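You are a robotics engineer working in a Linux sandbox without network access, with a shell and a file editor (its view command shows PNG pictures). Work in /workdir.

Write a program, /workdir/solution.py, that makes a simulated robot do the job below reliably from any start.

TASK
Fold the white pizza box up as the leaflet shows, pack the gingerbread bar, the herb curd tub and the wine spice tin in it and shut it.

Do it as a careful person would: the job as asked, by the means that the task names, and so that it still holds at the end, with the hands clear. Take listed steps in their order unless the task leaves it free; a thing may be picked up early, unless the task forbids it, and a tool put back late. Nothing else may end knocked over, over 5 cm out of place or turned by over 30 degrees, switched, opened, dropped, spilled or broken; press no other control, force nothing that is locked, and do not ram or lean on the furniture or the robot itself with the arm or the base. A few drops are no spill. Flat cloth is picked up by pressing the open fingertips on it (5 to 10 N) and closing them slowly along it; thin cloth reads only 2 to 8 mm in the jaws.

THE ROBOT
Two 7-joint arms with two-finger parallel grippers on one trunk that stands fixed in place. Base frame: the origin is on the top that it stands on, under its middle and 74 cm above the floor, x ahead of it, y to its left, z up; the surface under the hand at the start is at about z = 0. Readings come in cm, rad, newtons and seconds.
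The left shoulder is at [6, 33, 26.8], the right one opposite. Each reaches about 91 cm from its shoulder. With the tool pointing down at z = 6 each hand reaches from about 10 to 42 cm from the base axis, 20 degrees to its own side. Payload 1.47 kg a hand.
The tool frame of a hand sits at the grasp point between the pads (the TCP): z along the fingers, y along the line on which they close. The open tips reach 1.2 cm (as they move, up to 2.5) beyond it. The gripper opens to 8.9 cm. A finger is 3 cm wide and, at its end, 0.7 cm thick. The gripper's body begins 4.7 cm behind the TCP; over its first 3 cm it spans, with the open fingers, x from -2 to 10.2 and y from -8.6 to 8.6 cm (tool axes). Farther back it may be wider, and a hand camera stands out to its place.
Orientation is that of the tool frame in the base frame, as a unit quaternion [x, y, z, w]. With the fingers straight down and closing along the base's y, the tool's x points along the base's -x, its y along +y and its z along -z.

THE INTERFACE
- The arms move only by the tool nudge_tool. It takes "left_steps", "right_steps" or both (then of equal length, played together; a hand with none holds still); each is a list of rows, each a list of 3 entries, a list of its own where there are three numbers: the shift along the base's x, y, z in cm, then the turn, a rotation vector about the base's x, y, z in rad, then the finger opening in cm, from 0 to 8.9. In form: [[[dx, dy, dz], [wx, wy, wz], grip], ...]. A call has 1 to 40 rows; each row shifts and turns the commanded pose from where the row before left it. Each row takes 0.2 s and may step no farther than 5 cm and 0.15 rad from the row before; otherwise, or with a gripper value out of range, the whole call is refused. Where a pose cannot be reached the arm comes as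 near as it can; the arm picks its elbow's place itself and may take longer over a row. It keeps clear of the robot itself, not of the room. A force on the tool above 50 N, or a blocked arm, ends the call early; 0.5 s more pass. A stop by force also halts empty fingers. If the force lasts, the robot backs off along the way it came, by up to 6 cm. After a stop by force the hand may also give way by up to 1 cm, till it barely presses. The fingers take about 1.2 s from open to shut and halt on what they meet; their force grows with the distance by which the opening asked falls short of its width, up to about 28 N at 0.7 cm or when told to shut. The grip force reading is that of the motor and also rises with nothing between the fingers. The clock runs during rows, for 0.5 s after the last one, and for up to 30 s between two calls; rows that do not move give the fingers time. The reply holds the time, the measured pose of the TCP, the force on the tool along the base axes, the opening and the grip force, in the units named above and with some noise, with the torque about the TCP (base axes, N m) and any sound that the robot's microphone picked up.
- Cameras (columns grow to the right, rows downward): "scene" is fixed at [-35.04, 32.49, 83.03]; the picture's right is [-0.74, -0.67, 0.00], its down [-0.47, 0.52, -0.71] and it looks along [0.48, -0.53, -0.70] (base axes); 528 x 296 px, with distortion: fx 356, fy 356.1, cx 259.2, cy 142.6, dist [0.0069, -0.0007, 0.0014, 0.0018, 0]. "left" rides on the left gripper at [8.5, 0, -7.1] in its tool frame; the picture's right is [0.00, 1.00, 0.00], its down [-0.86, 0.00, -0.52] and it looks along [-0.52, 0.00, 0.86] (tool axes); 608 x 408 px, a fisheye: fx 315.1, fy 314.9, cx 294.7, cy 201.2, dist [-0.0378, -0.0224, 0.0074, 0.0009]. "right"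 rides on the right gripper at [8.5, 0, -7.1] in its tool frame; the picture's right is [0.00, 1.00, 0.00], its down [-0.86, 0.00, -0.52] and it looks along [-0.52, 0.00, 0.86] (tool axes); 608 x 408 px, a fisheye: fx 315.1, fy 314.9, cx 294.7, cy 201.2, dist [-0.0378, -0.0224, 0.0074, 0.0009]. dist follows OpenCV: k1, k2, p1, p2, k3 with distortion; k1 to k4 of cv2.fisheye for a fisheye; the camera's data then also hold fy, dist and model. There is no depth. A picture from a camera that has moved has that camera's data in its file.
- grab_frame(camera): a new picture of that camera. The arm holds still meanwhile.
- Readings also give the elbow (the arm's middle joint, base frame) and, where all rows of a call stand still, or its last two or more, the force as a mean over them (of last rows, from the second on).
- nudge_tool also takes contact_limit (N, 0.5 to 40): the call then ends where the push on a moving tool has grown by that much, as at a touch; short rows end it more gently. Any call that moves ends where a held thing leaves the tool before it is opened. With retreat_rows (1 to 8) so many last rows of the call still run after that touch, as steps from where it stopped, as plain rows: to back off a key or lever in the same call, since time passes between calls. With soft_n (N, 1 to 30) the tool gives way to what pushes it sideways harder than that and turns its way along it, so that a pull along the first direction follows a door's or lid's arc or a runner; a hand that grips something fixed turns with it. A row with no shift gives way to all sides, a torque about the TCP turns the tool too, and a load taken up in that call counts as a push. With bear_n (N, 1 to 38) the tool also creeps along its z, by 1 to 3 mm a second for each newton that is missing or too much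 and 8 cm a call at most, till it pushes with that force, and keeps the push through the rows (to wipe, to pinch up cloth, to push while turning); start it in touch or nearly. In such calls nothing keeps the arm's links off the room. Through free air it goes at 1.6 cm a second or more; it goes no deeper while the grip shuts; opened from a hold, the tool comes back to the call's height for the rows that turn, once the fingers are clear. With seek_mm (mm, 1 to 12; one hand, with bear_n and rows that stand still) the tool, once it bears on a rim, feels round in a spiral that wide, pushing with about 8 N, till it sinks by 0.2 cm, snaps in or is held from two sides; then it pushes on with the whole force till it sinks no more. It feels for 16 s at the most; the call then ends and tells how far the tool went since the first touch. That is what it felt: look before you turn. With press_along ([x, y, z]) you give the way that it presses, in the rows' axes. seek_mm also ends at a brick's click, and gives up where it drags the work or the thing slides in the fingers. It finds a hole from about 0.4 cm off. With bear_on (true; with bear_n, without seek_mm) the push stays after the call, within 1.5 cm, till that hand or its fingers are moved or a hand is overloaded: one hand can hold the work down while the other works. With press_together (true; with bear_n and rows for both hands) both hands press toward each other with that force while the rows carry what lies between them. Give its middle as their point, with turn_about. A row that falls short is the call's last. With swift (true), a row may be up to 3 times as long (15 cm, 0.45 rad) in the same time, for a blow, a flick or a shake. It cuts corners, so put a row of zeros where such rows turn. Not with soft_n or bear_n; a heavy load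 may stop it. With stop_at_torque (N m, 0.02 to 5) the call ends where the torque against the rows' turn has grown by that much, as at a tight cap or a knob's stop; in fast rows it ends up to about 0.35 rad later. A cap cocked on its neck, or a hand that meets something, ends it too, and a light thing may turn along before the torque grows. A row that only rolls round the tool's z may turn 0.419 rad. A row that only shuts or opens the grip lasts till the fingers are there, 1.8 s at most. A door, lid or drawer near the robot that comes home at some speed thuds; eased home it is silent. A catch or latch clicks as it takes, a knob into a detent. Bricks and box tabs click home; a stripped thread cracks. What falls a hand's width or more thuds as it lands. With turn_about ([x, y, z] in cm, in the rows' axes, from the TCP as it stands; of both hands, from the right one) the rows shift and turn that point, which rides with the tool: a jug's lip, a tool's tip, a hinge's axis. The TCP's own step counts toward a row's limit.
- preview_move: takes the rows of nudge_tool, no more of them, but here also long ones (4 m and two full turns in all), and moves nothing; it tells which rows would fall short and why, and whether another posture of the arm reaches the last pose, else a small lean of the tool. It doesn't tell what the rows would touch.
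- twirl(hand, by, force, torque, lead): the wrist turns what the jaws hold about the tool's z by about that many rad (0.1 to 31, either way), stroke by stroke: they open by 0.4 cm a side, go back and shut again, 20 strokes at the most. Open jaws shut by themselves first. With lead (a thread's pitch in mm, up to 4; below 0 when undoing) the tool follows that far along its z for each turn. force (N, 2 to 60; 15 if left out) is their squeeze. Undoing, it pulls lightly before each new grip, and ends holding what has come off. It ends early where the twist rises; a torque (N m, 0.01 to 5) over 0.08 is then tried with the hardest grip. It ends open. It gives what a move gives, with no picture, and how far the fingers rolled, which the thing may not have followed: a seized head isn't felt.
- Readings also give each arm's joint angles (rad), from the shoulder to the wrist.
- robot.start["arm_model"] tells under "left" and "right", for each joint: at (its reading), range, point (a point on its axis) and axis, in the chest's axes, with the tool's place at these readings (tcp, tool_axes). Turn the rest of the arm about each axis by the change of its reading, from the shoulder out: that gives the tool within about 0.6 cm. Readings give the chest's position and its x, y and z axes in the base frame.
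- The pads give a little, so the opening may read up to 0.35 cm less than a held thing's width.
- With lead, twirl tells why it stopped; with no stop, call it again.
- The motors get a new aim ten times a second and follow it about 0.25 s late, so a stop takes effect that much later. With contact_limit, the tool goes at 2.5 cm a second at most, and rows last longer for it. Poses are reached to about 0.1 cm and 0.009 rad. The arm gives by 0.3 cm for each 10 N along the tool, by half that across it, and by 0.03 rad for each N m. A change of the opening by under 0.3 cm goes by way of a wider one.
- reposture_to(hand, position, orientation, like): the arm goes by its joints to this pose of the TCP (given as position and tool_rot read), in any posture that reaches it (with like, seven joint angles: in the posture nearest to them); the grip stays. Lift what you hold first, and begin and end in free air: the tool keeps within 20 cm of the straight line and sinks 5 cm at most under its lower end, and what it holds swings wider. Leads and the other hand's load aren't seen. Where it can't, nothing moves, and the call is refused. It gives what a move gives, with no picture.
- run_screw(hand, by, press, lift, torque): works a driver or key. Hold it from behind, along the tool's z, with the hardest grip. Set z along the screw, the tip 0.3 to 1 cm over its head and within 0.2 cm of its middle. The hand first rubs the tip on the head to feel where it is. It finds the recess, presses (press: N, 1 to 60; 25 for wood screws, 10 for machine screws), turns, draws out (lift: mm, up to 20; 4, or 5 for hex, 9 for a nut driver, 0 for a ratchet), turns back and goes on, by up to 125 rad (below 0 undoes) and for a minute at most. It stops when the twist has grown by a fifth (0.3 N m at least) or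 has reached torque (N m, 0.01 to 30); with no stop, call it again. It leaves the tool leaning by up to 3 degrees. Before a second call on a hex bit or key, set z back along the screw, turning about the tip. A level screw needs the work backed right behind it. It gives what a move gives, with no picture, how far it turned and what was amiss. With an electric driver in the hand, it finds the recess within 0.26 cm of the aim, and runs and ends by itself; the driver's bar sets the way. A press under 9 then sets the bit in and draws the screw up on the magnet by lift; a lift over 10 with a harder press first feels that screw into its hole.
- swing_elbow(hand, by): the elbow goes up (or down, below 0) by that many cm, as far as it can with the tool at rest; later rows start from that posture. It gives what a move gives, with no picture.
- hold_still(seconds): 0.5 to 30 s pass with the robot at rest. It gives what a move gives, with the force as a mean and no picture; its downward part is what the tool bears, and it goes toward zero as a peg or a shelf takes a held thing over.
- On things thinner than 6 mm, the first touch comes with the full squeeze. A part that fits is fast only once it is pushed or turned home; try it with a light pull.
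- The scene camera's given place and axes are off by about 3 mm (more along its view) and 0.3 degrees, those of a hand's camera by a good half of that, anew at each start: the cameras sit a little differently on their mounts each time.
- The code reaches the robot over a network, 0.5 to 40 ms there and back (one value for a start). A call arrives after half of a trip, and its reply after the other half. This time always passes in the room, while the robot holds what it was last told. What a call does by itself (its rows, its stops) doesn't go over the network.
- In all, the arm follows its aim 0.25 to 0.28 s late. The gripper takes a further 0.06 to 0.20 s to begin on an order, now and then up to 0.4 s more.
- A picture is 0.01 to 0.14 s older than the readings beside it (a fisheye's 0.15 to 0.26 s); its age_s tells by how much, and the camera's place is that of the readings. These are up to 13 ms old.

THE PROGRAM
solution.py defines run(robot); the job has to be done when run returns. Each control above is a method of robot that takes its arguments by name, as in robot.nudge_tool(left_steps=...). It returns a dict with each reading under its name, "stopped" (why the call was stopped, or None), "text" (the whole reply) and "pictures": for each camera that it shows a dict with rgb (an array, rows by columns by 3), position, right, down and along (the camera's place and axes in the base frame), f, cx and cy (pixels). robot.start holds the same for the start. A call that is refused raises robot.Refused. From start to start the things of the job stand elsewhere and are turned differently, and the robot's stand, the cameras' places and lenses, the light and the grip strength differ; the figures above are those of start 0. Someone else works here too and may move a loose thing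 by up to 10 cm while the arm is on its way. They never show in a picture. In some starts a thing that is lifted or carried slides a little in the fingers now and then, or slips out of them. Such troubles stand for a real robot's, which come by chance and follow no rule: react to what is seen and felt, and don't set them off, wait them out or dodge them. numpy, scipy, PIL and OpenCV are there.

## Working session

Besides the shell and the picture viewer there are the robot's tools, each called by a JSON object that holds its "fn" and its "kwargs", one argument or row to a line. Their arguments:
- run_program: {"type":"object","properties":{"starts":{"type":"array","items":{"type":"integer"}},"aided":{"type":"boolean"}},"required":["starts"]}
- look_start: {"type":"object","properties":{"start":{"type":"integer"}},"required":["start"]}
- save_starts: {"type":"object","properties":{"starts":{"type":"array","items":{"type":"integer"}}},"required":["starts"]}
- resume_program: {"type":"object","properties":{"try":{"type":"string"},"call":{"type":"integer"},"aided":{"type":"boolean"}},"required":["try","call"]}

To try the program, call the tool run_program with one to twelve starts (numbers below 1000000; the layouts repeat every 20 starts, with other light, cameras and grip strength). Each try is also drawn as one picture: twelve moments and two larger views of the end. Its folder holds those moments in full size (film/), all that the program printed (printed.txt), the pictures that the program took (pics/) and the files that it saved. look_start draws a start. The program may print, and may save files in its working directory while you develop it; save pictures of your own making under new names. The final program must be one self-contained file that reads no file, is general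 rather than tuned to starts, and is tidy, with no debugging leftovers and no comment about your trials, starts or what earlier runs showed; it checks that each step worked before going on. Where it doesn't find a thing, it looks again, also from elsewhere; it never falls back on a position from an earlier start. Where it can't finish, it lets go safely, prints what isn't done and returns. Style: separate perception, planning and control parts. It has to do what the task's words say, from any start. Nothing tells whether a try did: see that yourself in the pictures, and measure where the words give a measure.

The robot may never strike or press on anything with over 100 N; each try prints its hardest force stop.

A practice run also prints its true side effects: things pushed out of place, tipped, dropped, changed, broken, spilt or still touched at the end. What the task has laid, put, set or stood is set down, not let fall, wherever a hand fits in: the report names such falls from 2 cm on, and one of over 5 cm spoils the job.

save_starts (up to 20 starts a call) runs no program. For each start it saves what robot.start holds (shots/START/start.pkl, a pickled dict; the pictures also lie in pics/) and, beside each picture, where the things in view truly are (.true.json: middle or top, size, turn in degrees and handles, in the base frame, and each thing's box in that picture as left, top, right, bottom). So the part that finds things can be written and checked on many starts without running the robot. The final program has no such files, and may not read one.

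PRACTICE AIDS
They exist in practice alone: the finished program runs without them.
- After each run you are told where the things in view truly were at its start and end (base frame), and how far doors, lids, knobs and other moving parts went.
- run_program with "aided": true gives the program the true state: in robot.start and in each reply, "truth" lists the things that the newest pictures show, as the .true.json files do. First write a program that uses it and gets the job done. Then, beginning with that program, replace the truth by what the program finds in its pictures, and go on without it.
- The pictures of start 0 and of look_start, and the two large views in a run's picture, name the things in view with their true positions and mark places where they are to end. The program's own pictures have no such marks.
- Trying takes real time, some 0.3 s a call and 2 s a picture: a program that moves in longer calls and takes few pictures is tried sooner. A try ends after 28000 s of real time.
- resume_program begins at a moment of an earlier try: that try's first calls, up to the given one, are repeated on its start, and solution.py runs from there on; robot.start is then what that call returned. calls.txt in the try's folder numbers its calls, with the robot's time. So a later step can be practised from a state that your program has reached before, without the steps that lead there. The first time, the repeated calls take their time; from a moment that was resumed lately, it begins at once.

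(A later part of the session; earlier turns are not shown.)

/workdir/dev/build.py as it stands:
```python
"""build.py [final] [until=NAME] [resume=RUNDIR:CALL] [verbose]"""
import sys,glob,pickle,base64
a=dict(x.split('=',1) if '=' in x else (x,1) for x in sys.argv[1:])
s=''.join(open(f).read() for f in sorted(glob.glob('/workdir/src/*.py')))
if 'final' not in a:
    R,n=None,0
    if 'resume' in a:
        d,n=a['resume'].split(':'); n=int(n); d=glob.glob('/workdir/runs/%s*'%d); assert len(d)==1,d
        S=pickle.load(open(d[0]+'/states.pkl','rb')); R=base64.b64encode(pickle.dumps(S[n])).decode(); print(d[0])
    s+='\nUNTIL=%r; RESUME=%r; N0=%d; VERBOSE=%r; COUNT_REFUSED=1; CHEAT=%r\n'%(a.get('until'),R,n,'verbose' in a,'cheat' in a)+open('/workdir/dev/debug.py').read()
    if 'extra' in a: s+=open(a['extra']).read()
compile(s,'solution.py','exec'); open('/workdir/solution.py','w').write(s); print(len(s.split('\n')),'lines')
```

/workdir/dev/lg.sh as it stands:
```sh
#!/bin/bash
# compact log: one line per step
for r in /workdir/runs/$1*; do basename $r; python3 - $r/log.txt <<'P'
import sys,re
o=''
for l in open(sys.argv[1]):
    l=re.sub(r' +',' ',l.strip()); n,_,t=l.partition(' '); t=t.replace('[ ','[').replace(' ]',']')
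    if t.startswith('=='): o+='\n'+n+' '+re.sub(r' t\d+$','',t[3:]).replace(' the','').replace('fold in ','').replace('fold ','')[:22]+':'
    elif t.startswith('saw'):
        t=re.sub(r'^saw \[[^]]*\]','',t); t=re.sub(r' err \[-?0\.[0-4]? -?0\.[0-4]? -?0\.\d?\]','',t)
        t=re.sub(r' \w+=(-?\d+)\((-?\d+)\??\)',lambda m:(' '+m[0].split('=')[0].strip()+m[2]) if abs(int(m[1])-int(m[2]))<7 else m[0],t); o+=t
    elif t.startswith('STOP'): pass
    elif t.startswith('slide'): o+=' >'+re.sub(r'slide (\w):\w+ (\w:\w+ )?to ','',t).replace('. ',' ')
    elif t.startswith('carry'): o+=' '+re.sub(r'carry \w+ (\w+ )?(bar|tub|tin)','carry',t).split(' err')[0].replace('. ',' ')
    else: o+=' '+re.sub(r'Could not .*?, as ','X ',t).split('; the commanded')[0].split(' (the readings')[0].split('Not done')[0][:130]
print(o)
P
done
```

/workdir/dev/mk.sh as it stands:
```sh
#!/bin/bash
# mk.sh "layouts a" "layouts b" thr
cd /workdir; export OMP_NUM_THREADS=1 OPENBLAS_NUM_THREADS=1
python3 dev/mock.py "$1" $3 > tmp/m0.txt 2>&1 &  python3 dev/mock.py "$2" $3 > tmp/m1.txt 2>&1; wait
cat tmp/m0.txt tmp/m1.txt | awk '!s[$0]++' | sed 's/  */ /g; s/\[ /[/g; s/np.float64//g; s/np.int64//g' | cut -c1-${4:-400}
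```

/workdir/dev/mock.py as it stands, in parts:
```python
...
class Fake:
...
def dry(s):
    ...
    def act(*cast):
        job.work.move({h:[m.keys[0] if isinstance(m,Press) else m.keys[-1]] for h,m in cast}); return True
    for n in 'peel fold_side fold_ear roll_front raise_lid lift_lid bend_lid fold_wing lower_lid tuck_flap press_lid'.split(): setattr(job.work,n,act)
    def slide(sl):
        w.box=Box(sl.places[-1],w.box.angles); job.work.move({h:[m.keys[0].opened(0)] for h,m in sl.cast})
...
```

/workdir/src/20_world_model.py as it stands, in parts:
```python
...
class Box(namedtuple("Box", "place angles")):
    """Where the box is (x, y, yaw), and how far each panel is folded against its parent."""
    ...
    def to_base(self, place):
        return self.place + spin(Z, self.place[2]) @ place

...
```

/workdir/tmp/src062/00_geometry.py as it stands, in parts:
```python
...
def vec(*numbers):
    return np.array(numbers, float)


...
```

```bash
cd /workdir && cat src/70_job.py
```

```text
# ======================================================================================
# The job
# ======================================================================================

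class Lookout:
    """Takes pictures and keeps the world up to date with them."""

    SEARCH_SPOTS = ((24, 0), (26, 28), (26, -28), (12, 12), (12, -40), (40, 0), (40, 40), (40, -45))

    def __init__(self, hands, pilot, world):
        self.hands, self.pilot, self.world = hands, pilot, world

    def views(self, pictures):
        parts = [self.pilot.balls(hand) for hand in HANDS] + [self.world.room.stand_balls()]
        centres, radii = (np.concatenate(part) for part in zip(*parts))
        return [View(picture, (centres, radii + 0.4)) for picture in pictures]

    def snap(self, cameras):
        self.hands.rest()
        return self.views([self.hands.picture(camera) for camera in cameras])

    def view_from_above(self, points):
        with suppress(Trouble):
            self.pilot.overlook(points)
        return self.snap([*HANDS, "scene"])

    def survey(self):
        """Finds the table, the leaflet, the flat blank and the goods."""
        world, room = self.world, self.world.room
        first = self.views(self.hands.robot.start["pictures"].values())
        room.table = find_table(first)
        self.pilot.raise_hands()
        views = []
        for offset in (0 * X, 6 * X + 10 * Y, 6 * X - 10 * Y):
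            views += self.view_from_above(Pilot.AHEAD + offset)
            room.table = find_table(first + views)
            room.leaflet = find_leaflet(views, room)
            if room.leaflet is not None:
                break
        else:
            raise Trouble("the leaflet is not to be seen")
        self.spot_goods(views)
        flat = Box(np.zeros(3), dict.fromkeys(PANELS, 0.0))
        world.box = find_box(views, room, flat, world.clutter())
        self.inspect()
        self.search()

    def inspect(self, outcomes=({},), doubts=()):
        """Measures the box from above; it may have any of the folds in outcomes."""
        world, room = self.world, self.world.room
        guesses = [world.box.folded(outcome) for outcome in outcomes]
        for offset in (0 * X, 6 * X + 6 * Y, -6 * Y):
            views = self.view_from_above(guesses[0].corners + offset)
            self.spot_goods(views)
            measure = partial(measure_box, views, room, doubts=dict(doubts), masked=world.clutter())
            box = measure(guesses) or measure([find_box(views, room, guess, world.clutter()) for guess in guesses])
            if box:
                world.box = box
                return
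        raise Trouble("the box does not look as it should")

    def confirm_box(self):
        """Makes sure, with the hands over it, that the box has stayed where it was."""
        world = self.world
        fit = BoxFit(self.snap([*HANDS, "scene"]), world.room, [world.box], world.clutter())
        offset = fit.best([world.box], {}).place - world.box.place
        if length(offset[:2]) > 1.0 or abs(wrap(offset[2])) > 3:
            raise Trouble("the box has been moved")

    def confirm_good(self, hand, good):
        """Measures a good from the hand over it, and makes sure that it has stayed where it was."""
        last = self.world.loose[good]
        place = find_good(self.snap([hand]), self.world.room, good, last, 4)
        if place is None or length((place - last)[:2]) > 2 or abs(wrap(2 * (place - last)[2])) > 30:
            del self.world.loose[good]
            raise Trouble(f"the {good.name} has been moved")
        self.world.loose[good] = np.r_[place[:2], last[2] + wrap(2 * (place - last)[2]) / 2]

    def confirm_release(self, hand, good, goal, floor):
        """Measures a good from the hand that has just set it down."""
        place = find_good(self.snap([hand]), self.world.room, good, goal, 4, floor)
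        if place is not None:
            self.world.loose[good] = place

    def spot_goods(self, views):
        for good in self.world.unpacked():
            last = self.world.loose.get(good)
            place = find_good(views, self.world.room, good, last, np.inf if last is None else 13)
            if place is not None and (last is None or length((place - last)[:2]) > 1):
                self.world.loose[good] = place

    def search(self):
        """Looks all over the table for the goods whose places are not known."""
        spots = iter(self.SEARCH_SPOTS)
        while missing := [good for good in self.world.unpacked() if good not in self.world.loose]:
            if (spot := next(spots, None)) is None:
                raise Trouble(f"the {missing[0].name} is not to be found")
            with suppress(Trouble):
                self.spot_goods(self.view_from_above(area_round(*spot)))


class Job:
    """Does the leaflet's tasks in their order, and packs the goods before the lid is shut."""

    TRIES = 6

    def __init__(self, robot):
        self.hands = Hands(robot)
        arms = {hand: self.hands.arm(hand) for hand in HANDS}
        self.world = World(Room([arm.shoulder for arm in arms.values()]))
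        clearance = Clearance(self.world, arms)
        self.stager, self.router = Stager(clearance), Router(clearance)
        self.pilot, self.work = Pilot(self.hands, self.router), Work(self.hands, self.world)
        self.lookout = Lookout(self.hands, self.pilot, self.world)
        self.tasks = FOLDING + CLOSING

    def undone(self):
        return ([task.name for task in self.tasks if task in FOLDING]
                + [f"packing the {good.name}" for good in self.world.unpacked()]
                + [task.name for task in self.tasks if task in CLOSING])

    def run(self):
        while self.tasks:
            if self.tasks[0] in CLOSING and self.world.unpacked():
                self.pack(self.world.unpacked()[0])
            else:
                self.achieve(self.tasks[0])
                self.tasks.pop(0)

    def achieve(self, task):
        for _ in range(self.TRIES):
            step = task.next_step(self.world.box)
            later = foreseen(self.world.box.folded(step.outcomes[0]), self.tasks)
            felt_right = self.attempt(step, later)
            if felt_right and task.done(self.world.box):
                return
        raise Trouble(f"{task.name} does not succeed")

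    def attempt(self, step, later):
        """Does a step and looks at the result; tells whether it felt right."""
        outcomes, doubts, felt_right = [{}], {}, False
        with self.recovering(step):
            cast = self.stage(step, later).cast
            self.hover(cast)
            outcomes, doubts = step.outcomes, step.doubts
            felt_right = getattr(self.work, step.action)(*cast)
        self.look(outcomes, doubts)
        return felt_right

    @contextmanager
    def recovering(self, step):
        try:
            yield
        except Trouble as trouble:
            print(f"Could not {step.name}, as {trouble}.")
            self.stager.failed(step)
            self.pilot.let_go()

    def look(self, *expected):
        self.lookout.inspect(*expected)
        self.lookout.search()

    def stage(self, step, later, *toll):
        """Clears the goods away and slides the box until a step can be done, and gives its plan."""
        slides, hoped = 0, np.inf
        for _ in range(9):
            plan = self.stager.plan(step, later, slides == 0, *toll)
            if plan.cost > hoped and slides < 4:
                plan = self.stager.plan(step, later, True, *toll)
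            if plan.cost > 2 * CLASH:
                break
            if plan.in_the_way:
                self.transfer(plan.in_the_way[0], partial(self.router.parking, needed=plan.balls))
            elif plan.slide:
                self.hover(plan.slide.cast, plan.slide.places[::2])
                self.work.slide(plan.slide)
                slides, hoped = slides + 1, min(plan.cost - plan.slide.cost + 3, CLASH)
            else:
                return plan
            self.look()
        raise Trouble("there is no room for it")

    def hover(self, cast, places=None):
        """Takes the hands to their motions; a hand that has none keeps clear at all the places."""
        box = self.world.box
        goals = {hand: motion.keys[0].carried(box.frame) for hand, motion in cast}
        if len(cast) == 2:
            self.pilot.go_both(goals)
        else:
            (hand, motion), = cast
            frames = on_table([box.place] if places is None else places)
            self.pilot.make_way_for(hand, [key.carried(frame) for frame in frames for key in motion.keys])
            self.pilot.go(hand, goals[hand])
        self.lookout.confirm_box()

    def pack(self, good):
        world, router, step = self.world, self.router, berth_step(good)
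        for _ in range(self.TRIES):
            with self.recovering(step):
                self.stage(step, foreseen(world.box, self.tasks), partial(router.awkwardness, good))
                self.transfer(good, router.packing)
            self.look()
            place = world.box.from_base(world.loose[good])
            if lies_well(good, place, [each for each in world.unpacked() if each is not good]):
                del world.loose[good]
                world.packed[good] = place
                return
        raise Trouble(f"the {good.name} does not get into the box")

    def transfer(self, good, plan_carry):
        """Carries a good as planned from its picks, after a close look at it."""
        pilot = self.pilot
        carry = plan_carry(good, self.router.picks(good))
        if carry.cost > 2 * CLASH:
            raise Trouble(f"there is no room to carry the {good.name}")
        hand = carry.pick.hand
        pilot.make_way_for(hand, [carry.hover, *carry.path[::2], carry.release.shifted(7 * Z)])
        pilot.go(hand, carry.hover)
        self.lookout.confirm_good(hand, good)
        self.lookout.confirm_box()
        carry = self.router.carry(good, carry.pick, carry.goal, carry.floor)
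        pilot.go(hand, carry.hover)
        del self.world.loose[good]
        self.work.take(good, carry)
        self.work.bring(good, carry)
        self.lookout.confirm_release(hand, good, carry.goal, carry.floor)


def run(robot):
    job = Job(robot)
    try:
        job.lookout.survey()
        job.run()
    except (Trouble, robot.Refused) as trouble:
        print(f"Stopped, as {trouble}. Not done: {', '.join(job.undone())}.")
        job.pilot.let_go()
```

```bash
cd /workdir && cat src/20_world_model.py | head -150
```

```text
# ======================================================================================
# Models: the box, the goods and the room
# ======================================================================================

CARD = 0.3
WALL = 4.85
LID = 16.25
SIDE_X = 8.1
EAR_Y = 8.35
END_Y = 8.65
WING_X = 7.75

FRONT = ("front wall", "wall top", "inner wall")
LID_CHAIN = ("back wall", "lid", "flap")

Panel = namedtuple("Panel", "parent hinge outward outlines")


def side_of(sx):
    return "left side" if sx < 0 else "right side"


def ear_of(sx, sy):
    return f"{'left' if sx < 0 else 'right'} {'front' if sy < 0 else 'back'} ear"


def wing_of(sx):
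    return "left wing" if sx < 0 else "right wing"


def blank():
    """The panels of the flat blank, parents first, each made of convex outlines."""
    def strip(y0, half0, y1, half1):
        return [(-half0, y0), (half0, y0), (half1, y1), (-half1, y1)]

    def mirrored(outline, sx, sy=1):
        return [(sx * x, sy * y) for x, y in outline]

    side = [(SIDE_X, -EAR_Y), (12.95, -EAR_Y), (12.95, EAR_Y), (SIDE_X, EAR_Y)]
    ears = {sy: [(8.4, EAR_Y), (12.8, EAR_Y), (12.8, end - 2), (11.8, end), (8.4, end)]
            for sy, end in ((-1, 14.4), (1, 13.8))}
    tab = [(2.6, -18.8), (6.2, -18.8), (5.9, -19.1), (2.9, -19.1)]
    wing = [(WING_X, 13.9), (9.6, 15), (10.9, 16.7), (11.7, 18.8), (11.7, 27.7), (WING_X, 29.05)]
    panels = {
        "base": Panel(None, 0 * Y, Y, [strip(-END_Y, 8.15, END_Y, 8.15)]),
        "front wall": Panel("base", -END_Y * Y, -Y, [strip(-END_Y, 8.3, -13.5, 8.3)]),
        "wall top": Panel("front wall", -13.5 * Y, -Y, [strip(-13.5, 8.3, -14.2, 7.8)]),
        "inner wall": Panel("wall top", -14.2 * Y, -Y,
                            [strip(-14.2, 7.8, -18.8, 7.5), tab, mirrored(tab, -1)]),
        "back wall": Panel("base", END_Y * Y, Y, [strip(END_Y, 8.2, 13.5, 8.2)]),
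        "lid": Panel("back wall", 13.5 * Y, Y, [strip(13.5, WING_X, 29.75, WING_X)]),
        "flap": Panel("lid", 29.75 * Y, Y, [strip(29.75, 7.25, 33.8, 6.05)])}
    for sx in SIGNS:
        panels[side_of(sx)] = Panel("base", sx * SIDE_X * X, sx * X, [mirrored(side, sx)])
        panels[wing_of(sx)] = Panel("lid", sx * WING_X * X, sx * X, [mirrored(wing, sx)])
        for sy in SIGNS:
            panels[ear_of(sx, sy)] = Panel(side_of(sx), sy * EAR_Y * Y, sy * Y, [mirrored(ears[sy], sx, sy)])
    return panels


PANELS = blank()
SLABS = [(name, np.array([(x, y, z) for x, y in outline for z in (0, CARD)]))
         for name, panel in PANELS.items() for outline in panel.outlines]


def edge_pieces(panel):
    """Both ends of pieces of about 1 cm along the edges of a panel, but for its own hinge."""
    ring, pieces = np.array([(x, y, CARD / 2) for x, y in panel.outlines[0]]), []
    for a, b in zip(ring, np.roll(ring, -1, 0)):
        if panel.parent is None or np.abs((np.array([a, b]) - panel.hinge) @ panel.outward).max() > 0.1:
            marks = np.linspace(a, b, round(length(b - a)) + 1)
            pieces += zip(marks, marks[1:])
    return np.swapaxes(pieces, 0, 1)


EDGES = {name: edge_pieces(panel) for name, panel in PANELS.items()}
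BOUNDS = np.array([(np.min(panel.outlines[0], 0), np.max(panel.outlines[0], 0)) for panel in PANELS.values()])
FOLD_AXES = {name: np.cross(panel.outward, Z) for name, panel in PANELS.items()}


class Box(namedtuple("Box", "place angles")):
    """Where the box is (x, y, yaw), and how far each panel is folded against its parent."""

    @property
    def frame(self):
        return on_table(self.place)

    @property
    def corners(self):
        """Some points that span the box, in the base frame."""
        return np.concatenate([solid[::4] for solid in self.solids()])

    @property
    def stance(self):
        return tuple(self.angles[name] for name in LID_CHAIN)

    @property
    def ajar(self):
        return 180 - sum(self.stance[:2])

    def to_base(self, place):
        return self.place + spin(Z, self.place[2]) @ place

    def from_base(self, place):
        return (place - self.place) @ spin(Z, self.place[2])

    def height_of(self, name):
        """How high the underside of a panel reaches."""
        corners = np.concatenate([corners[::2] for each, corners in SLABS if each == name])
        return apply(self.panel_frames()[name], corners)[:, 2].max()

    def folded(self, angles):
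        return Box(self.place, {**self.angles, **angles})

    def panel_frames(self):
        """For each panel, the pose that takes it from the flat blank into the box frame."""
        frames = {None: np.eye(4)}
        for name, panel in PANELS.items():
            frames[name] = frames[panel.parent]
            if self.angles[name]:
                frames[name] = frames[name] @ turn_about(panel.hinge + CARD / 2 * Z,
                                                         FOLD_AXES[name], self.angles[name])
        return frames

    def solids(self):
        """The corners of each convex piece of card, in the base frame."""
        frame, frames = self.frame, self.panel_frames()
        return [apply(frame @ frames[name], corners) for name, corners in SLABS]

    def outline(self):
        """Points along the edges of all panels, in the box frame."""
        frames, points = self.panel_frames(), []
        for name, corners in SLABS:
            ring = apply(frames[name], corners[::2])
            for a, b in zip(ring, np.roll(ring, -1, 0)):
                points += stages(a, b, int(length(b - a) / 4) + 1)
        return np.unique(np.round(points, 1), axis=0)

    def edges_from(self, eye):
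        """The ends of the pieces of all edges in the base frame, and whether an eye sees each."""
        frames = self.frame @ np.array([frame for name, frame in self.panel_frames().items() if name])
        ends = np.concatenate([apply(frame, EDGES[name]) for name, frame in zip(PANELS, frames)], 1)
        local = apply(np.linalg.inv(frames), np.vstack([eye, ends.mean(0)])) - CARD / 2 * Z
        eyes, points = local[:, :1], local[:, 1:]
        share = points[..., 2:] / (points - eyes + 1e-9)[..., 2:]
        crossing = (points + share * (eyes - points))[..., :2]
        hidden = (share > 0.008) & (share < 1) & (crossing > BOUNDS[:, :1] + 0.1) & (crossing < BOUNDS[:, 1:] - 0.1)
        return ends, ~hidden.all(-1).any(0)
```

```bash
cd /workdir && python3 - <<'E'
s=open('dev/mock.py').read()
s=s.replace("""    def slide(sl):""","""    def lower(*cast):
        act(*cast); w.box=Box(w.box.to_base(vec(0,-2.4,0)),w.box.angles); return True
    job.work.lower_lid=lower
    def slide(sl):""")
open('dev/mock.py','w').write(s)
E
sed -i 's/    TRIES = 6/    TRIES = 8/' src/70_job.py; python3 dev/build.py
(nohup dev/mk.sh "range(0,20,2)" "range(1,20,2)" 99 > tmp/mk.txt 2>&1 &)
```

```text
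2698 lines
```

{"fn": "run_program", "kwargs": {
  "starts": [4,10],
  "aided": true
}}

```text
start 4: the program ran to its end; ended at 1051 s after 599 calls; force stops 0; side effects: none; picture: runs/069_start4/film.png
truly, at the start (base frame, cm): white pizza box middle [13.2, -13.2, 0.2], turned 178.0 degrees; gingerbread bar middle [29.8, -64.7, 1.0], turned 64.0 degrees; white pizza box inside top [13.1, -13.4, 0.3], turned 178.0 degrees; herb curd tub middle [1.7, 12.2, 1.3], turned -158.0 degrees; wine spice tin middle [10.8, 18.5, 1.1], turned -90.0 degrees; leaflet middle [43.6, -30.7, 13.3], turned -108.0 degrees; white pizza box left lid wing middle [21.9, -35.5, 0.2], turned to 0.0 degrees (shut 90.0, open 0.0); white pizza box left back ear middle [23.3, -24.6, 0.2], turned to 0.0 degrees (shut 90.0, open 0.0); white pizza box lid flap middle [12.0, -44.9, 0.2], turned to 0.0 degrees (shut 90.0, open 0.0); white pizza box lid middle [12.4, -34.8, 0.2], turned to 0.0 degrees (shut 90.0, open 0.0); white pizza box back wall middle [12.8, -24.3, 0.2], turned to -0.0 degrees (shut 90.0, open 0.0); white pizza box left front ear middle [24.1, -2.3, 0.2], turned to -0.0 degrees (shut 90.0, open 0.0); white pizza box right lid wing middle [2.8, -34.8, 0.2], turned to 0.0 degrees (shut 90.0, open 0.0); white pizza box left side middle [23.7, -13.6, 0.2], turned to 0.0 degrees (shut 90.0, open 0.0); white pizza box right back ear middle [2.2, -23.8, 0.2], turned to 0.0 degrees (shut 90.0, open 0.0); white pizza box wall top middle [13.6, 0.6, 0.2], turned to -0.0 degrees (shut 90.0, open 0.0)
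truly, at the end (base frame, cm): white pizza box inside top [33.3, 15.9, 0.3], turned -72.0 degrees; white pizza box lid middle [33.7, 16.0, 5.1], turned to 90.6 degrees (shut 90.0, open 0.0); white pizza box left lid wing middle [31.0, 23.3, 3.3], turned to 87.8 degrees (shut 90.0, open 0.0); white pizza box right lid wing middle [35.8, 8.5, 3.3], turned to 87.7 degrees (shut 90.0, open 0.0); white pizza box wall top middle [25.2, 13.2, 5.0], turned to 82.4 degrees (shut 90.0, open 0.0); white pizza box right side middle [35.7, 8.1, 2.6], turned to 89.4 degrees (shut 90.0, open 0.0); white pizza box left side middle [30.6, 23.6, 2.6], turned to 89.8 degrees (shut 90.0, open 0.0); white pizza box lid flap middle [25.9, 13.5, 3.3], turned to 89.1 degrees (shut 90.0, open 0.0); white pizza box inner wall middle [25.5, 13.3, 2.7], turned to 96.6 degrees (shut 90.0, open 0.0); white pizza box back wall middle [41.4, 18.6, 2.6], turned to 88.3 degrees (shut 90.0, open 0.0); white pizza box front wall middle [24.9, 13.1, 2.6], turned to 89.4 degrees (shut 90.0, open 0.0)
truly, parts that move: white pizza box left lid wing turns from 90 (shut) to 0 (open) degrees: 0 at the start, 0 to 123.1 on the way, 87.8 at the end; white pizza box left back ear turns from 90 (shut) to 0 (open) degrees: 0 at the start, -78.6 to 160.8 on the way, 89.5 at the end; white pizza box lid flap turns from 90 (shut) to 0 (open) degrees: 0 at the start, -9.8 to 126.3 on the way, 89.1 at the end; white pizza box lid turns from 90 (shut) to 0 (open) degrees: 0 at the start, -1.5 to 90.6 on the way, 90.6 at the end; white pizza box back wall turns from 90 (shut) to 0 (open) degrees: -0 at the start, -0.2 to 90.5 on the way, 88.3 at the end; white pizza box left front ear turns from 90 (shut) to 0 (open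) degrees: -0 at the start, -78.7 to 161.3 on the way, 89.6 at the end; white pizza box right lid wing turns from 90 (shut) to 0 (open) degrees: 0 at the start, 0 to 124.6 on the way, 87.7 at the end; white pizza box left side turns from 90 (shut) to 0 (open) degrees: 0 at the start, 0 to 161 on the way, 89.8 at the end

start 10: the program ran to its end; ended at 468 s after 280 calls; force stops 0; side effects: none; picture: runs/069_start10/film.png
truly, at the start (base frame, cm): white pizza box middle [15.3, 4.6, 0.2], turned -177.0 degrees; gingerbread bar middle [8.5, -56.4, 1.0], turned -122.0 degrees; white pizza box inside top [15.3, 4.4, 0.3], turned -177.0 degrees; herb curd tub middle [21.8, 33.5, 1.3], turned 17.0 degrees; wine spice tin middle [35.4, 23.0, 1.1], turned 66.0 degrees; leaflet middle [41.2, -22.7, 13.3], turned -105.0 degrees; white pizza box left lid wing middle [25.9, -16.9, 0.2], turned to 0.0 degrees (shut 90.0, open 0.0); white pizza box left back ear middle [26.4, -5.9, 0.2], turned to 0.0 degrees (shut 90.0, open 0.0); white pizza box left front ear middle [25.4, 16.3, 0.2], turned to -0.0 degrees (shut 90.0, open 0.0); white pizza box lid middle [16.3, -17.0, 0.2], turned to 0.0 degrees (shut 90.0, open 0.0); white pizza box left side middle [25.9, 5.1, 0.2], turned to 0.0 degrees (shut 90.0, open 0.0); white pizza box back wall middle [15.8, -6.5, 0.2], turned to -0.0 degrees (shut 90.0, open 0.0); white pizza box lid flap middle [16.7, -27.1, 0.2], turned to 0.0 degrees (shut 90.0, open 0.0); white pizza box wall top middle [14.7, 18.4, 0.2], turned to -0.0 degrees (shut 90.0, open 0.0); white pizza box inner wall middle [14.6, 21.1, 0.2], turned to 0.0 degrees (shut 90.0, open 0.0); white pizza box front wall middle [14.8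, 15.7, 0.2], turned to -0.0 degrees (shut 90.0, open 0.0)
truly, at the end (base frame, cm): white pizza box middle [25.3, 0.3, 0.2], turned 151.0 degrees; gingerbread bar middle [8.5, -56.4, 1.0], turned -122.0 degrees; white pizza box inside top [25.2, 0.2, 0.3], turned 151.0 degrees; herb curd tub middle [21.8, 33.5, 1.3], turned 17.0 degrees; wine spice tin middle [33.9, 51.8, 1.1], turned 97.0 degrees; leaflet middle [41.2, -22.7, 13.3], turned -105.0 degrees; white pizza box left back ear middle [28.8, -13.5, 2.6], turned to -40.2 degrees (shut 90.0, open 0.0); white pizza box left side middle [32.3, -3.6, 2.6], turned to 91.9 degrees (shut 90.0, open 0.0); white pizza box left lid wing middle [22.9, -23.5, 0.2], turned to 0.0 degrees (shut 90.0, open 0.0); white pizza box back wall middle [19.9, -9.3, 0.2], turned to -0.0 degrees (shut 90.0, open 0.0); white pizza box lid middle [14.7, -18.5, 0.2], turned to 0.0 degrees (shut 90.0, open 0.0)
truly, parts that move: white pizza box left lid wing turns from 90 (shut) to 0 (open) degrees: 0 at the start, 0 to 0 on the way, 0 at the end; white pizza box left back ear turns from 90 (shut) to 0 (open) degrees: 0 at the start, -78.9 to 0 on the way, -40.2 at the end; white pizza box left front ear turns from 90 (shut) to 0 (open) degrees: -0 at the start, -78.9 to -0 on the way, -40.2 at the end; white pizza box lid turns from 90 (shut) to 0 (open) degrees: 0 at the start, -0.3 to 0 on the way, 0 at the end; white pizza box left side turns from 90 (shut) to 0 (open) degrees: 0 at the start, 0 to 161.2 on the way, 91.9 at the end; white pizza box back wall turns from 90 (shut) to 0 (open) degrees: -0 at the start, -0 to 0.3 on the way, -0 at the end; white pizza box lid flap turns from 90 (shut) to 0 (open) degrees: 0 at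 the start, 0 to 0 on the way, 0 at the end; white pizza box wall top turns from 90 (shut) to 0 (open) degrees: -0 at the start, -0 to -0 on the way, -0 at the end
Could not fold in the left front ear, as the wine spice tin is not to be found.
Stopped, as the wine spice tin is not to be found. Not done: folding the left front ear, folding the right front ear, folding the left back ear, folding the right back ear, rolling the front wall, folding the back wall, folding the flap, folding the left wing, folding the right wing, packing the gingerbread bar, packing the herb curd tub, packing the wine spice tin, tucking the lid in, pressing the lid shut.
```

```bash
cd /workdir; cat tmp/mk.txt; cat tmp/m0.txt tmp/m1.txt | cut -c1-330; dev/lg.sh 069
```

```text
0 158s v1 sight 0.98 0.97 >18,-8,195(1) peelR1 sideR0 >24,-4,180(0) peelL1 sideR5 earL1 earL1 >22,-4,180(0) earR1 hR:38,28(1) >24,0,180(0) earR2 peelL3 rontL2 lidR0 lidR0 >26,-4,165(0) lidR0 wingR2 wingR2 >26,0,90(2) pkR0 gR:21,0(3) pkR1 hL:28,3(2) pkL1 wR:28,-3(3) lidR3 flapR33 lidR32
2 74s v1 sight 0.96 0.82 >18,-12,150(0) peelR3 sideR2 wR:46,24(1) >26,16,165(1) peelR0 sideR0 earL0 >24,-4,165(0) earL2 >26,16,165(0) earL3 earR1 peelL0 rontL2 lidR3 lidR2 lidR2 >16,-4,270(0) wingL0 wingR0 pkL0 gR:20,-4(5) >26,12,180(0) pkR1 hR:22,14(3) pkR1 wL:29,14(2) lidL3 flapL1 lidL0
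4 122s v2 sight 0.96 0.82 >28,0,165(1) peelL1 sideL0 peelR1 sideR1 earL0 earL2 >30,8,165(0) earR0 earR0 peelL0 rontL1 lidR0 lidR1 lidR1 >30,16,270(0) wingL0 wingR0 >34,12,255(0) pkR0 gR:38,10(9) pkR1 hR:30,9(4) pkR1 wR:32,15(2) lidL1 flapR0 lidL0
6 86s v0 sight 0.97 1.00 gR:26,-52(2) peelL0 sideL0 >24,4,180(0) peelR1 sideL2 earL1 >26,-8,180(0) earL1 >24,4,180(0) earR1 earR1 peelL3 rontL2 lidR0 lidR1 lidR1 >22,8,270(0) wingL0 wingR2 pkR0 gR:26,8(7) pkR1 hR:19,4(3) pkR1 wL:19,11(2) lidL4 flapL25 lidL0
8 86s v3 sight 0.96 0.95 >12,-8,165(1) peelL2 sideL3 hL:46,24(1) wL:38,52(1) >24,16,165(0) peelR1 sideR1 earL1 >22,-4,165(1) earL2 >26,8,135(0) earR1 earR1 peelL0 rontL2 >24,8,165(1) lidR3 lidR4 lidR3 >26,20,285(0) wingL0 wingL0 pkR0 gR:30,21(5) >32,12,270(0) pkR1 hL:29,8(4) pkR1 wL:29,15(2) >32,20,285(0) lidL2 flapL1 lidR0
10 161s v2 sight 0.94 0.90 peelR3 sideL1 >26,0,150(0) peelR3 sideR2 wL:34,52(1) >34,24,135(0) earL0 earL1 earR0 earR1 peelL0 >34,28,150(0) rontL1 lidR4 lidR2 lidR1 wingR1 >34,20,195(0) wingR1 pkR0 gR:24,-6(9) pkR0 gR:35,15(3) pkR1 hR:30,21(3) pkR1 wL:36,23(2) lidL2 flapL1 lidR0
12 93s v1 sight 0.96 0.82 peelR1 sideR3 >24,-12,180(0) peelL0 sideL3 >22,-8,165(1) earL4 earL2 >26,8,165(0) earR1 earR1 peelL0 rontL1 lidR1 lidR1 >26,-4,165(0) lidR0 wingR2 wingR2 >20,-4,150(0) pkL0 gR:17,-8(7) >26,-4,165(0) pkL1 hR:23,0(2) pkL1 wR:29,-2(3) lidR1 flapL1 lidL0
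14 71s v3 sight 0.98 0.93 peelR1 sideR3 >22,-12,195(0) peelL3 sideL4 hR:42,28(1) >20,-4,195(0) earL1 >22,0,180(0) earL2 earR1 earR2 >26,-20,180(0) peelL2 rontL2 lidR2 lidR0 lidR0 >16,-4,270(0) wingL0 wingR0 pkL0 gR:20,-4(5) pkL1 hR:13,-7(3) >22,-16,285(0) pkL1 wL:18,-13(2) lidL4 flapR24 lidL0
16 72s v2 sight 0.97 0.88 >16,16,180(1) peelL1 >18,16,165(2) sideL3 hL:46,52(1) >24,16,165(0) peelR1 sideR3 >18,12,150(1) earL3 wL:34,56(1) >30,28,135(0) earL3 earR0 >24,16,165(0) earR1 peelL1 rontL4 >22,16,165(0) lidR10 >24,16,165(0) lidR3 >16,4,180(0) lidR1 >20,16,255(0) wingL2 wingR4 pkR0 gL:24,14(3) pkR1 hL:16,13(3) pkR1 wL:18,19(3) lidL6 flapL3 lidR0
18 77s v4 sight 0.98 1.00 >16,4,180(1) peelL1 sideL1 >22,8,180(0) peelR2 >22,4,180(2) sideL8 >20,0,180(0) earL4 earL3 earR1 earR3 >20,8,165(0) peelL3 rontL3 >22,12,180(0) lidR1 >24,0,180(0) lidR0 lidR0 >16,-4,270(1) wingL0 wingR0 pkL0 gR:20,-4(4) pkL1 hL:13,-7(3) >20,3,165(0) pkR1 wR:23,5(3) lidL3 flapL2 lidL0
Could not tuck in the flap, as there is no room for it.
1 122s v0 sight 0.99 0.97 peelR1 sideR1 >26,-8,180(0) peelL1 sideL3 earL2 earL1 >26,-4,165(0) earR1 earR3 peelL2 rontL1 >22,4,180(0) lidR0 lidR1 lidR1 wingR0 >26,-4,165(0) wingR2 >28,0,105(0) pkL0 gR:23,-1(2) pkR1 hR:29,3(3) pkL1 wL:31,-2(3) lidR3 flapR49 flapR49 flapR49 flapR49 flapR49 flapR49 flapR49 FAIL tucking the lid in does not succeed
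3 104s v4 sight 0.98 0.88 peelL1 sideR2 >22,-16,150(0) peelR1 sideL2 >20,0,180(0) earL1 earL3 earR1 earR3 >18,-4,150(1) peelL2 rontL2 >24,4,180(0) lidR0 lidR1 lidR1 wingR3 wingR3 >26,-4,165(0) pkL0 gR:24,-8(5) pkL1 hR:23,0(2) pkL1 wR:29,-2(3) lidR4 flapL1 lidL0
5 74s v0 sight 0.96 0.88 >20,8,165(1) peelL1 sideL0 >24,8,165(0) peelR1 sideR0 earL0 >34,24,135(0) earL1 earR0 earR1 peelL0 rontL1 >20,4,180(0) lidR0 lidR1 lidR1 >18,8,255(0) wingL0 wingR1 >34,24,285(0) pkR0 gR:38,25(5) pkR1 hL:32,20(3) pkR1 wR:30,26(3) lidL1 flapL2 lidR0
7 97s v0 sight 0.96 0.93 peelR1 >20,-12,165(2) sideR1 >24,-12,180(0) peelL0 sideL1 hL:50,28(1) >32,12,135(0) earL1 earL2 earR0 earR0 peelL0 rontL1 >30,4,165(0) lidR0 lidR0 lidR0 >22,0,255(0) wingL0 wingR0 pkL0 gR:26,-1(4) pkL2 hL:18,-2(2) pkR1 wR:20,3(2) >34,24,285(0) lidL1 flapL2 lidR0
9 90s v1 sight 0.97 0.97 >16,-8,165(1) peelR2 sideR3 wL:46,36(1) >24,12,165(1) peelR2 sideR1 earL1 >20,-3,165(0) earL3 earR4 >24,12,150(1) earR1 peelL0 rontL2 >24,12,165(0) lidR3 >20,0,180(0) lidR1 lidR1 >18,12,255(1) wingL0 wingR1 pkR0 gR:12,-6(5) pkR0 gL:22,10(3) pkR1 hL:14,9(9) pkR1 wL:16,15(3) >34,24,285(1) lidL2 flapL2 lidR0
11 94s v0 sight 0.97 0.82 peelR2 sideR2 hL:46,24(1) >26,3,165(0) peelR1 sideR2 >26,8,165(0) earL0 >26,-4,165(0) earL1 >26,16,165(0) earL1 earR2 peelL0 rontL2 lidR3 lidR2 lidR2 >22,4,255(0) wingL0 wingR0 >22,4,270(0) pkR0 gR:26,4(6) pkR2 hL:19,0(3) pkR1 wR:19,7(4) lidL3 flapL26 lidR0
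13 70s v1 sight 0.97 0.95 peelL1 sideL2 >24,12,165(0) peelR1 sideR2 >20,0,180(0) earL1 earL3 earR1 earR3 >24,12,165(0) peelL1 rontL2 >20,4,180(0) lidR0 lidR1 lidR1 wingR1 >22,-4,165(0) wingR1 >22,-4,150(0) pkL0 gR:19,-8(4) >22,4,180(0) pkR1 hR:18,6(3) pkR1 wL:25,6(3) lidL2 flapL2 lidL0
15 80s v3 sight 0.95 0.82 >12,-12,165(1) peelL2 sideL4 hR:46,24(1) wL:38,52(1) >22,4,165(0) peelR0 >24,8,150(0) sideR0 earL0 >20,-4,165(1) earL3 >26,4,135(1) earR1 earR1 peelL0 rontL1 >20,4,180(5) lidR2 lidR1 lidR1 >18,8,255(0) wingL0 wingR1 pkR0 gR:22,6(6) pkR1 hR:14,5(3) pkR1 wL:16,11(2) >34,24,285(0) lidL1 flapL2 lidR0
17 82s v1 sight 0.95 0.82 peelR4 sideR3 peelR1 gR:26,-52(3) >22,4,180(0) sideL4 earL1 >22,0,180(0) earL2 earR1 earR2 >24,4,165(0) peelL1 rontL1 >20,4,180(0) lidR0 lidR1 lidR1 wingR1 >24,4,180(0) wingR3 >22,8,270(0) pkR0 gR:26,8(7) pkR1 hR:19,4(3) pkR1 wL:19,11(3) lidL4 flapL25 lidL0
19 86s v1 sight 0.94 0.88 >18,-8,165(1) peelR1 sideL1 hL:50,32(1) >30,12,150(0) peelR1 sideR0 earL0 >22,-4,165(1) earL2 >26,8,150(0) earR1 earR0 peelL0 rontL1 >20,4,180(0) lidR0 lidR1 lidR1 >30,20,285(0) wingL0 wingL0 pkR0 gR:34,21(3) >34,16,285(0) pkR1 hL:32,12(6) pkR1 wR:30,18(2) lidL2 flapR0 lidR0
0 158s v1 sight 0.98 0.97 >18,-8,195(1) peelR1 sideR0 >24,-4,180(0) peelL1 sideR5 earL1 earL1 >22,-4,180(0) earR1 hR:38,28(1) >24,0,180(0) earR2 peelL3 rontL2 lidR0 lidR0 >26,-4,165(0) lidR0 wingR2 wingR2 >26,0,90(2) pkR0 gR:21,0(3) pkR1 hL:28,3(2) pkL1 wR:28,-3(3) lidR3 flapR33 lidR32
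2 74s v1 sight 0.96 0.82 >18,-12,150(0) peelR3 sideR2 wR:46,24(1) >26,16,165(1) peelR0 sideR0 earL0 >24,-4,165(0) earL2 >26,16,165(0) earL3 earR1 peelL0 rontL2 lidR3 lidR2 lidR2 >16,-4,270(0) wingL0 wingR0 pkL0 gR:20,-4(5) >26,12,180(0) pkR1 hR:22,14(3) pkR1 wL:29,14(2) lidL3 flapL1 lidL0
4 122s v2 sight 0.96 0.82 >28,0,165(1) peelL1 sideL0 peelR1 sideR1 earL0 earL2 >30,8,165(0) earR0 earR0 peelL0 rontL1 lidR0 lidR1 lidR1 >30,16,270(0) wingL0 wingR0 >34,12,255(0) pkR0 gR:38,10(9) pkR1 hR:30,9(4) pkR1 wR:32,15(2) lidL1 flapR0 lidL0
6 86s v0 sight 0.97 1.00 gR:26,-52(2) peelL0 sideL0 >24,4,180(0) peelR1 sideL2 earL1 >26,-8,180(0) earL1 >24,4,180(0) earR1 earR1 peelL3 rontL2 lidR0 lidR1 lidR1 >22,8,270(0) wingL0 wingR2 pkR0 gR:26,8(7) pkR1 hR:19,4(3) pkR1 wL:19,11(2) lidL4 flapL25 lidL0
8 86s v3 sight 0.96 0.95 >12,-8,165(1) peelL2 sideL3 hL:46,24(1) wL:38,52(1) >24,16,165(0) peelR1 sideR1 earL1 >22,-4,165(1) earL2 >26,8,135(0) earR1 earR1 peelL0 rontL2 >24,8,165(1) lidR3 lidR4 lidR3 >26,20,285(0) wingL0 wingL0 pkR0 gR:30,21(5) >32,12,270(0) pkR1 hL:29,8(4) pkR1 wL:29,15(2) >32,20,285(0) lidL2 flapL1 lidR0
10 161s v2 sight 0.94 0.90 peelR3 sideL1 >26,0,150(0) peelR3 sideR2 wL:34,52(1) >34,24,135(0) earL0 earL1 earR0 earR1 peelL0 >34,28,150(0) rontL1 lidR4 lidR2 lidR1 wingR1 >34,20,195(0) wingR1 pkR0 gR:24,-6(9) pkR0 gR:35,15(3) pkR1 hR:30,21(3) pkR1 wL:36,23(2) lidL2 flapL1 lidR0
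12 93s v1 sight 0.96 0.82 peelR1 sideR3 >24,-12,180(0) peelL0 sideL3 >22,-8,165(1) earL4 earL2 >26,8,165(0) earR1 earR1 peelL0 rontL1 lidR1 lidR1 >26,-4,165(0) lidR0 wingR2 wingR2 >20,-4,150(0) pkL0 gR:17,-8(7) >26,-4,165(0) pkL1 hR:23,0(2) pkL1 wR:29,-2(3) lidR1 flapL1 lidL0
14 71s v3 sight 0.98 0.93 peelR1 sideR3 >22,-12,195(0) peelL3 sideL4 hR:42,28(1) >20,-4,195(0) earL1 >22,0,180(0) earL2 earR1 earR2 >26,-20,180(0) peelL2 rontL2 lidR2 lidR0 lidR0 >16,-4,270(0) wingL0 wingR0 pkL0 gR:20,-4(5) pkL1 hR:13,-7(3) >22,-16,285(0) pkL1 wL:18,-13(2) lidL4 flapR24 lidL0
16 72s v2 sight 0.97 0.88 >16,16,180(1) peelL1 >18,16,165(2) sideL3 hL:46,52(1) >24,16,165(0) peelR1 sideR3 >18,12,150(1) earL3 wL:34,56(1) >30,28,135(0) earL3 earR0 >24,16,165(0) earR1 peelL1 rontL4 >22,16,165(0) lidR10 >24,16,165(0) lidR3 >16,4,180(0) lidR1 >20,16,255(0) wingL2 wingR4 pkR0 gL:24,14(3) pkR1 hL:16,13(3) pkR1 wL:
18 77s v4 sight 0.98 1.00 >16,4,180(1) peelL1 sideL1 >22,8,180(0) peelR2 >22,4,180(2) sideL8 >20,0,180(0) earL4 earL3 earR1 earR3 >20,8,165(0) peelL3 rontL3 >22,12,180(0) lidR1 >24,0,180(0) lidR0 lidR0 >16,-4,270(1) wingL0 wingR0 pkL0 gR:20,-4(4) pkL1 hL:13,-7(3) >20,3,165(0) pkR1 wR:23,5(3) lidL3 flapL2 lidL0
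Could not tuck in the flap, as there is no room for it.
Could not tuck in the flap, as there is no room for it.
Could not tuck in the flap, as there is no room for it.
Could not tuck in the flap, as there is no room for it.
Could not tuck in the flap, as there is no room for it.
Could not tuck in the flap, as there is no room for it.
Could not tuck in the flap, as there is no room for it.
1 122s v0 sight 0.99 0.97 peelR1 sideR1 >26,-8,180(0) peelL1 sideL3 earL2 earL1 >26,-4,165(0) earR1 earR3 peelL2 rontL1 >22,4,180(0) lidR0 lidR1 lidR1 wingR0 >26,-4,165(0) wingR2 >28,0,105(0) pkL0 gR:23,-1(2) pkR1 hR:29,3(3) pkL1 wL:31,-2(3) lidR3 flapR49 flapR49 flapR49 flapR49 flapR49 flapR49 flapR49 FAIL tucking the lid in do
3 104s v4 sight 0.98 0.88 peelL1 sideR2 >22,-16,150(0) peelR1 sideL2 >20,0,180(0) earL1 earL3 earR1 earR3 >18,-4,150(1) peelL2 rontL2 >24,4,180(0) lidR0 lidR1 lidR1 wingR3 wingR3 >26,-4,165(0) pkL0 gR:24,-8(5) pkL1 hR:23,0(2) pkL1 wR:29,-2(3) lidR4 flapL1 lidL0
5 74s v0 sight 0.96 0.88 >20,8,165(1) peelL1 sideL0 >24,8,165(0) peelR1 sideR0 earL0 >34,24,135(0) earL1 earR0 earR1 peelL0 rontL1 >20,4,180(0) lidR0 lidR1 lidR1 >18,8,255(0) wingL0 wingR1 >34,24,285(0) pkR0 gR:38,25(5) pkR1 hL:32,20(3) pkR1 wR:30,26(3) lidL1 flapL2 lidR0
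7 97s v0 sight 0.96 0.93 peelR1 >20,-12,165(2) sideR1 >24,-12,180(0) peelL0 sideL1 hL:50,28(1) >32,12,135(0) earL1 earL2 earR0 earR0 peelL0 rontL1 >30,4,165(0) lidR0 lidR0 lidR0 >22,0,255(0) wingL0 wingR0 pkL0 gR:26,-1(4) pkL2 hL:18,-2(2) pkR1 wR:20,3(2) >34,24,285(0) lidL1 flapL2 lidR0
9 90s v1 sight 0.97 0.97 >16,-8,165(1) peelR2 sideR3 wL:46,36(1) >24,12,165(1) peelR2 sideR1 earL1 >20,-3,165(0) earL3 earR4 >24,12,150(1) earR1 peelL0 rontL2 >24,12,165(0) lidR3 >20,0,180(0) lidR1 lidR1 >18,12,255(1) wingL0 wingR1 pkR0 gR:12,-6(5) pkR0 gL:22,10(3) pkR1 hL:14,9(9) pkR1 wL:16,15(3) >34,24,285(1) lidL2 flapL2 lidR
11 94s v0 sight 0.97 0.82 peelR2 sideR2 hL:46,24(1) >26,3,165(0) peelR1 sideR2 >26,8,165(0) earL0 >26,-4,165(0) earL1 >26,16,165(0) earL1 earR2 peelL0 rontL2 lidR3 lidR2 lidR2 >22,4,255(0) wingL0 wingR0 >22,4,270(0) pkR0 gR:26,4(6) pkR2 hL:19,0(3) pkR1 wR:19,7(4) lidL3 flapL26 lidR0
13 70s v1 sight 0.97 0.95 peelL1 sideL2 >24,12,165(0) peelR1 sideR2 >20,0,180(0) earL1 earL3 earR1 earR3 >24,12,165(0) peelL1 rontL2 >20,4,180(0) lidR0 lidR1 lidR1 wingR1 >22,-4,165(0) wingR1 >22,-4,150(0) pkL0 gR:19,-8(4) >22,4,180(0) pkR1 hR:18,6(3) pkR1 wL:25,6(3) lidL2 flapL2 lidL0
15 80s v3 sight 0.95 0.82 >12,-12,165(1) peelL2 sideL4 hR:46,24(1) wL:38,52(1) >22,4,165(0) peelR0 >24,8,150(0) sideR0 earL0 >20,-4,165(1) earL3 >26,4,135(1) earR1 earR1 peelL0 rontL1 >20,4,180(5) lidR2 lidR1 lidR1 >18,8,255(0) wingL0 wingR1 pkR0 gR:22,6(6) pkR1 hR:14,5(3) pkR1 wL:16,11(2) >34,24,285(0) lidL1 flapL2 lidR0
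17 82s v1 sight 0.95 0.82 peelR4 sideR3 peelR1 gR:26,-52(3) >22,4,180(0) sideL4 earL1 >22,0,180(0) earL2 earR1 earR2 >24,4,165(0) peelL1 rontL1 >20,4,180(0) lidR0 lidR1 lidR1 wingR1 >24,4,180(0) wingR3 >22,8,270(0) pkR0 gR:26,8(7) pkR1 hR:19,4(3) pkR1 wL:19,11(3) lidL4 flapL25 lidL0
19 86s v1 sight 0.94 0.88 >18,-8,165(1) peelR1 sideL1 hL:50,32(1) >30,12,150(0) peelR1 sideR0 earL0 >22,-4,165(1) earL2 >26,8,150(0) earR1 earR0 peelL0 rontL1 >20,4,180(0) lidR0 lidR1 lidR1 >30,20,285(0) wingL0 wingL0 pkR0 gR:34,21(3) >34,16,285(0) pkR1 hL:32,12(6) pkR1 wR:30,18(2) lidL2 flapR0 lidR0
069_start10

#25 lift left side: LS18
#50 up left side: LS92 LFE-40 LBE-40
#78 lift right side: >[26 0 150.] c0.3+2.9 RS=26(19)
#124 up right side: RS92 RFE-41 RBE-41
#153 left front ear: >[34 24 135.] c2.0+0.1 ['wine spice tin'] carry left 240 -12 c1.2 [35.5 23.6] to [34 52 270.] true [35.4 23 66.] !! X the wine spice tin is not to be found. !! Stopped, as the wine spice tin is not to be found.  END cpu 105 real 543 LS=92 LBE=-40
069_start4

#13 lift left side: >[28 0 165.] c1.0+0.5 moved [-2.3 -2.4 0.2] LS=24(17?)
#58 up left side: confirm [-0.4 -0.4 0.] q0.24 LS93 LFE-41 LBE-41
#85 lift right side: RS16
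#113 up right side: RS92 RFE-40 RBE-41
#140 left front ear: LS88 LFE83
#160 right front ear: RS88 RFE=90(82)
#180 left back ear: >[30 8 165.] c0.0+0.5 LS88 LBE82
#217 right back ear: RS87 RBE84
#238 lift front wall: FW0 WT8 IW9
#264 roll front wall into i: confirm [-0.5 -0.1 0.] q0.26 FW90 WT82 IW97
#293 lift lid: confirm [0.4 -0.3 -0.2] q0.30 moved [0.4 0.8 -0.5] BW15 Ld4 F9
#327 raise back wall and li: BW31 Ld5 F1
#354 crease lid and flap: BW35 Ld18 F58
#382 left wing: >[32 16 270.] c0.0+0.0 BW34 Ld18 LW63
#427 right wing: BW35 Ld14 RW64
#451 pack gingerbread bar: >[34 16 285.] c0.0+0.0 carry right 0 -24 c4.8 [29.3 -65.4] to [38.6 17.2 465.] true [29.8 -64.7 64.] at [-0.2 4.6 -179.]
#494 pack herb curd tub: carry left 45 -12 c5.4 [1.4 12.] to [32.7 12.2 465.] true [1.7 12.2 -158.] at [3.6 -2.3 -284.5]
#517 pack wine spice tin: carry right 300 0 c2.6 [10.9 18.4] to [31 19 284.5] true [10.8 18.5 -90.] at [-3.6 -2.4 -285.]
#543 lower lid with its win: moved [-1. -0.2 2.5] BW85 Ld66 F57
#564 tuck in flap: BW88 Ld87 F91
#584 press lid shut: BW88 Ld91 END cpu 169 real 1197 FW=89 WT=82 IW=97 BW=88 Ld=91 F=89 LS=90 LW=88 RS=89 RW=88
```

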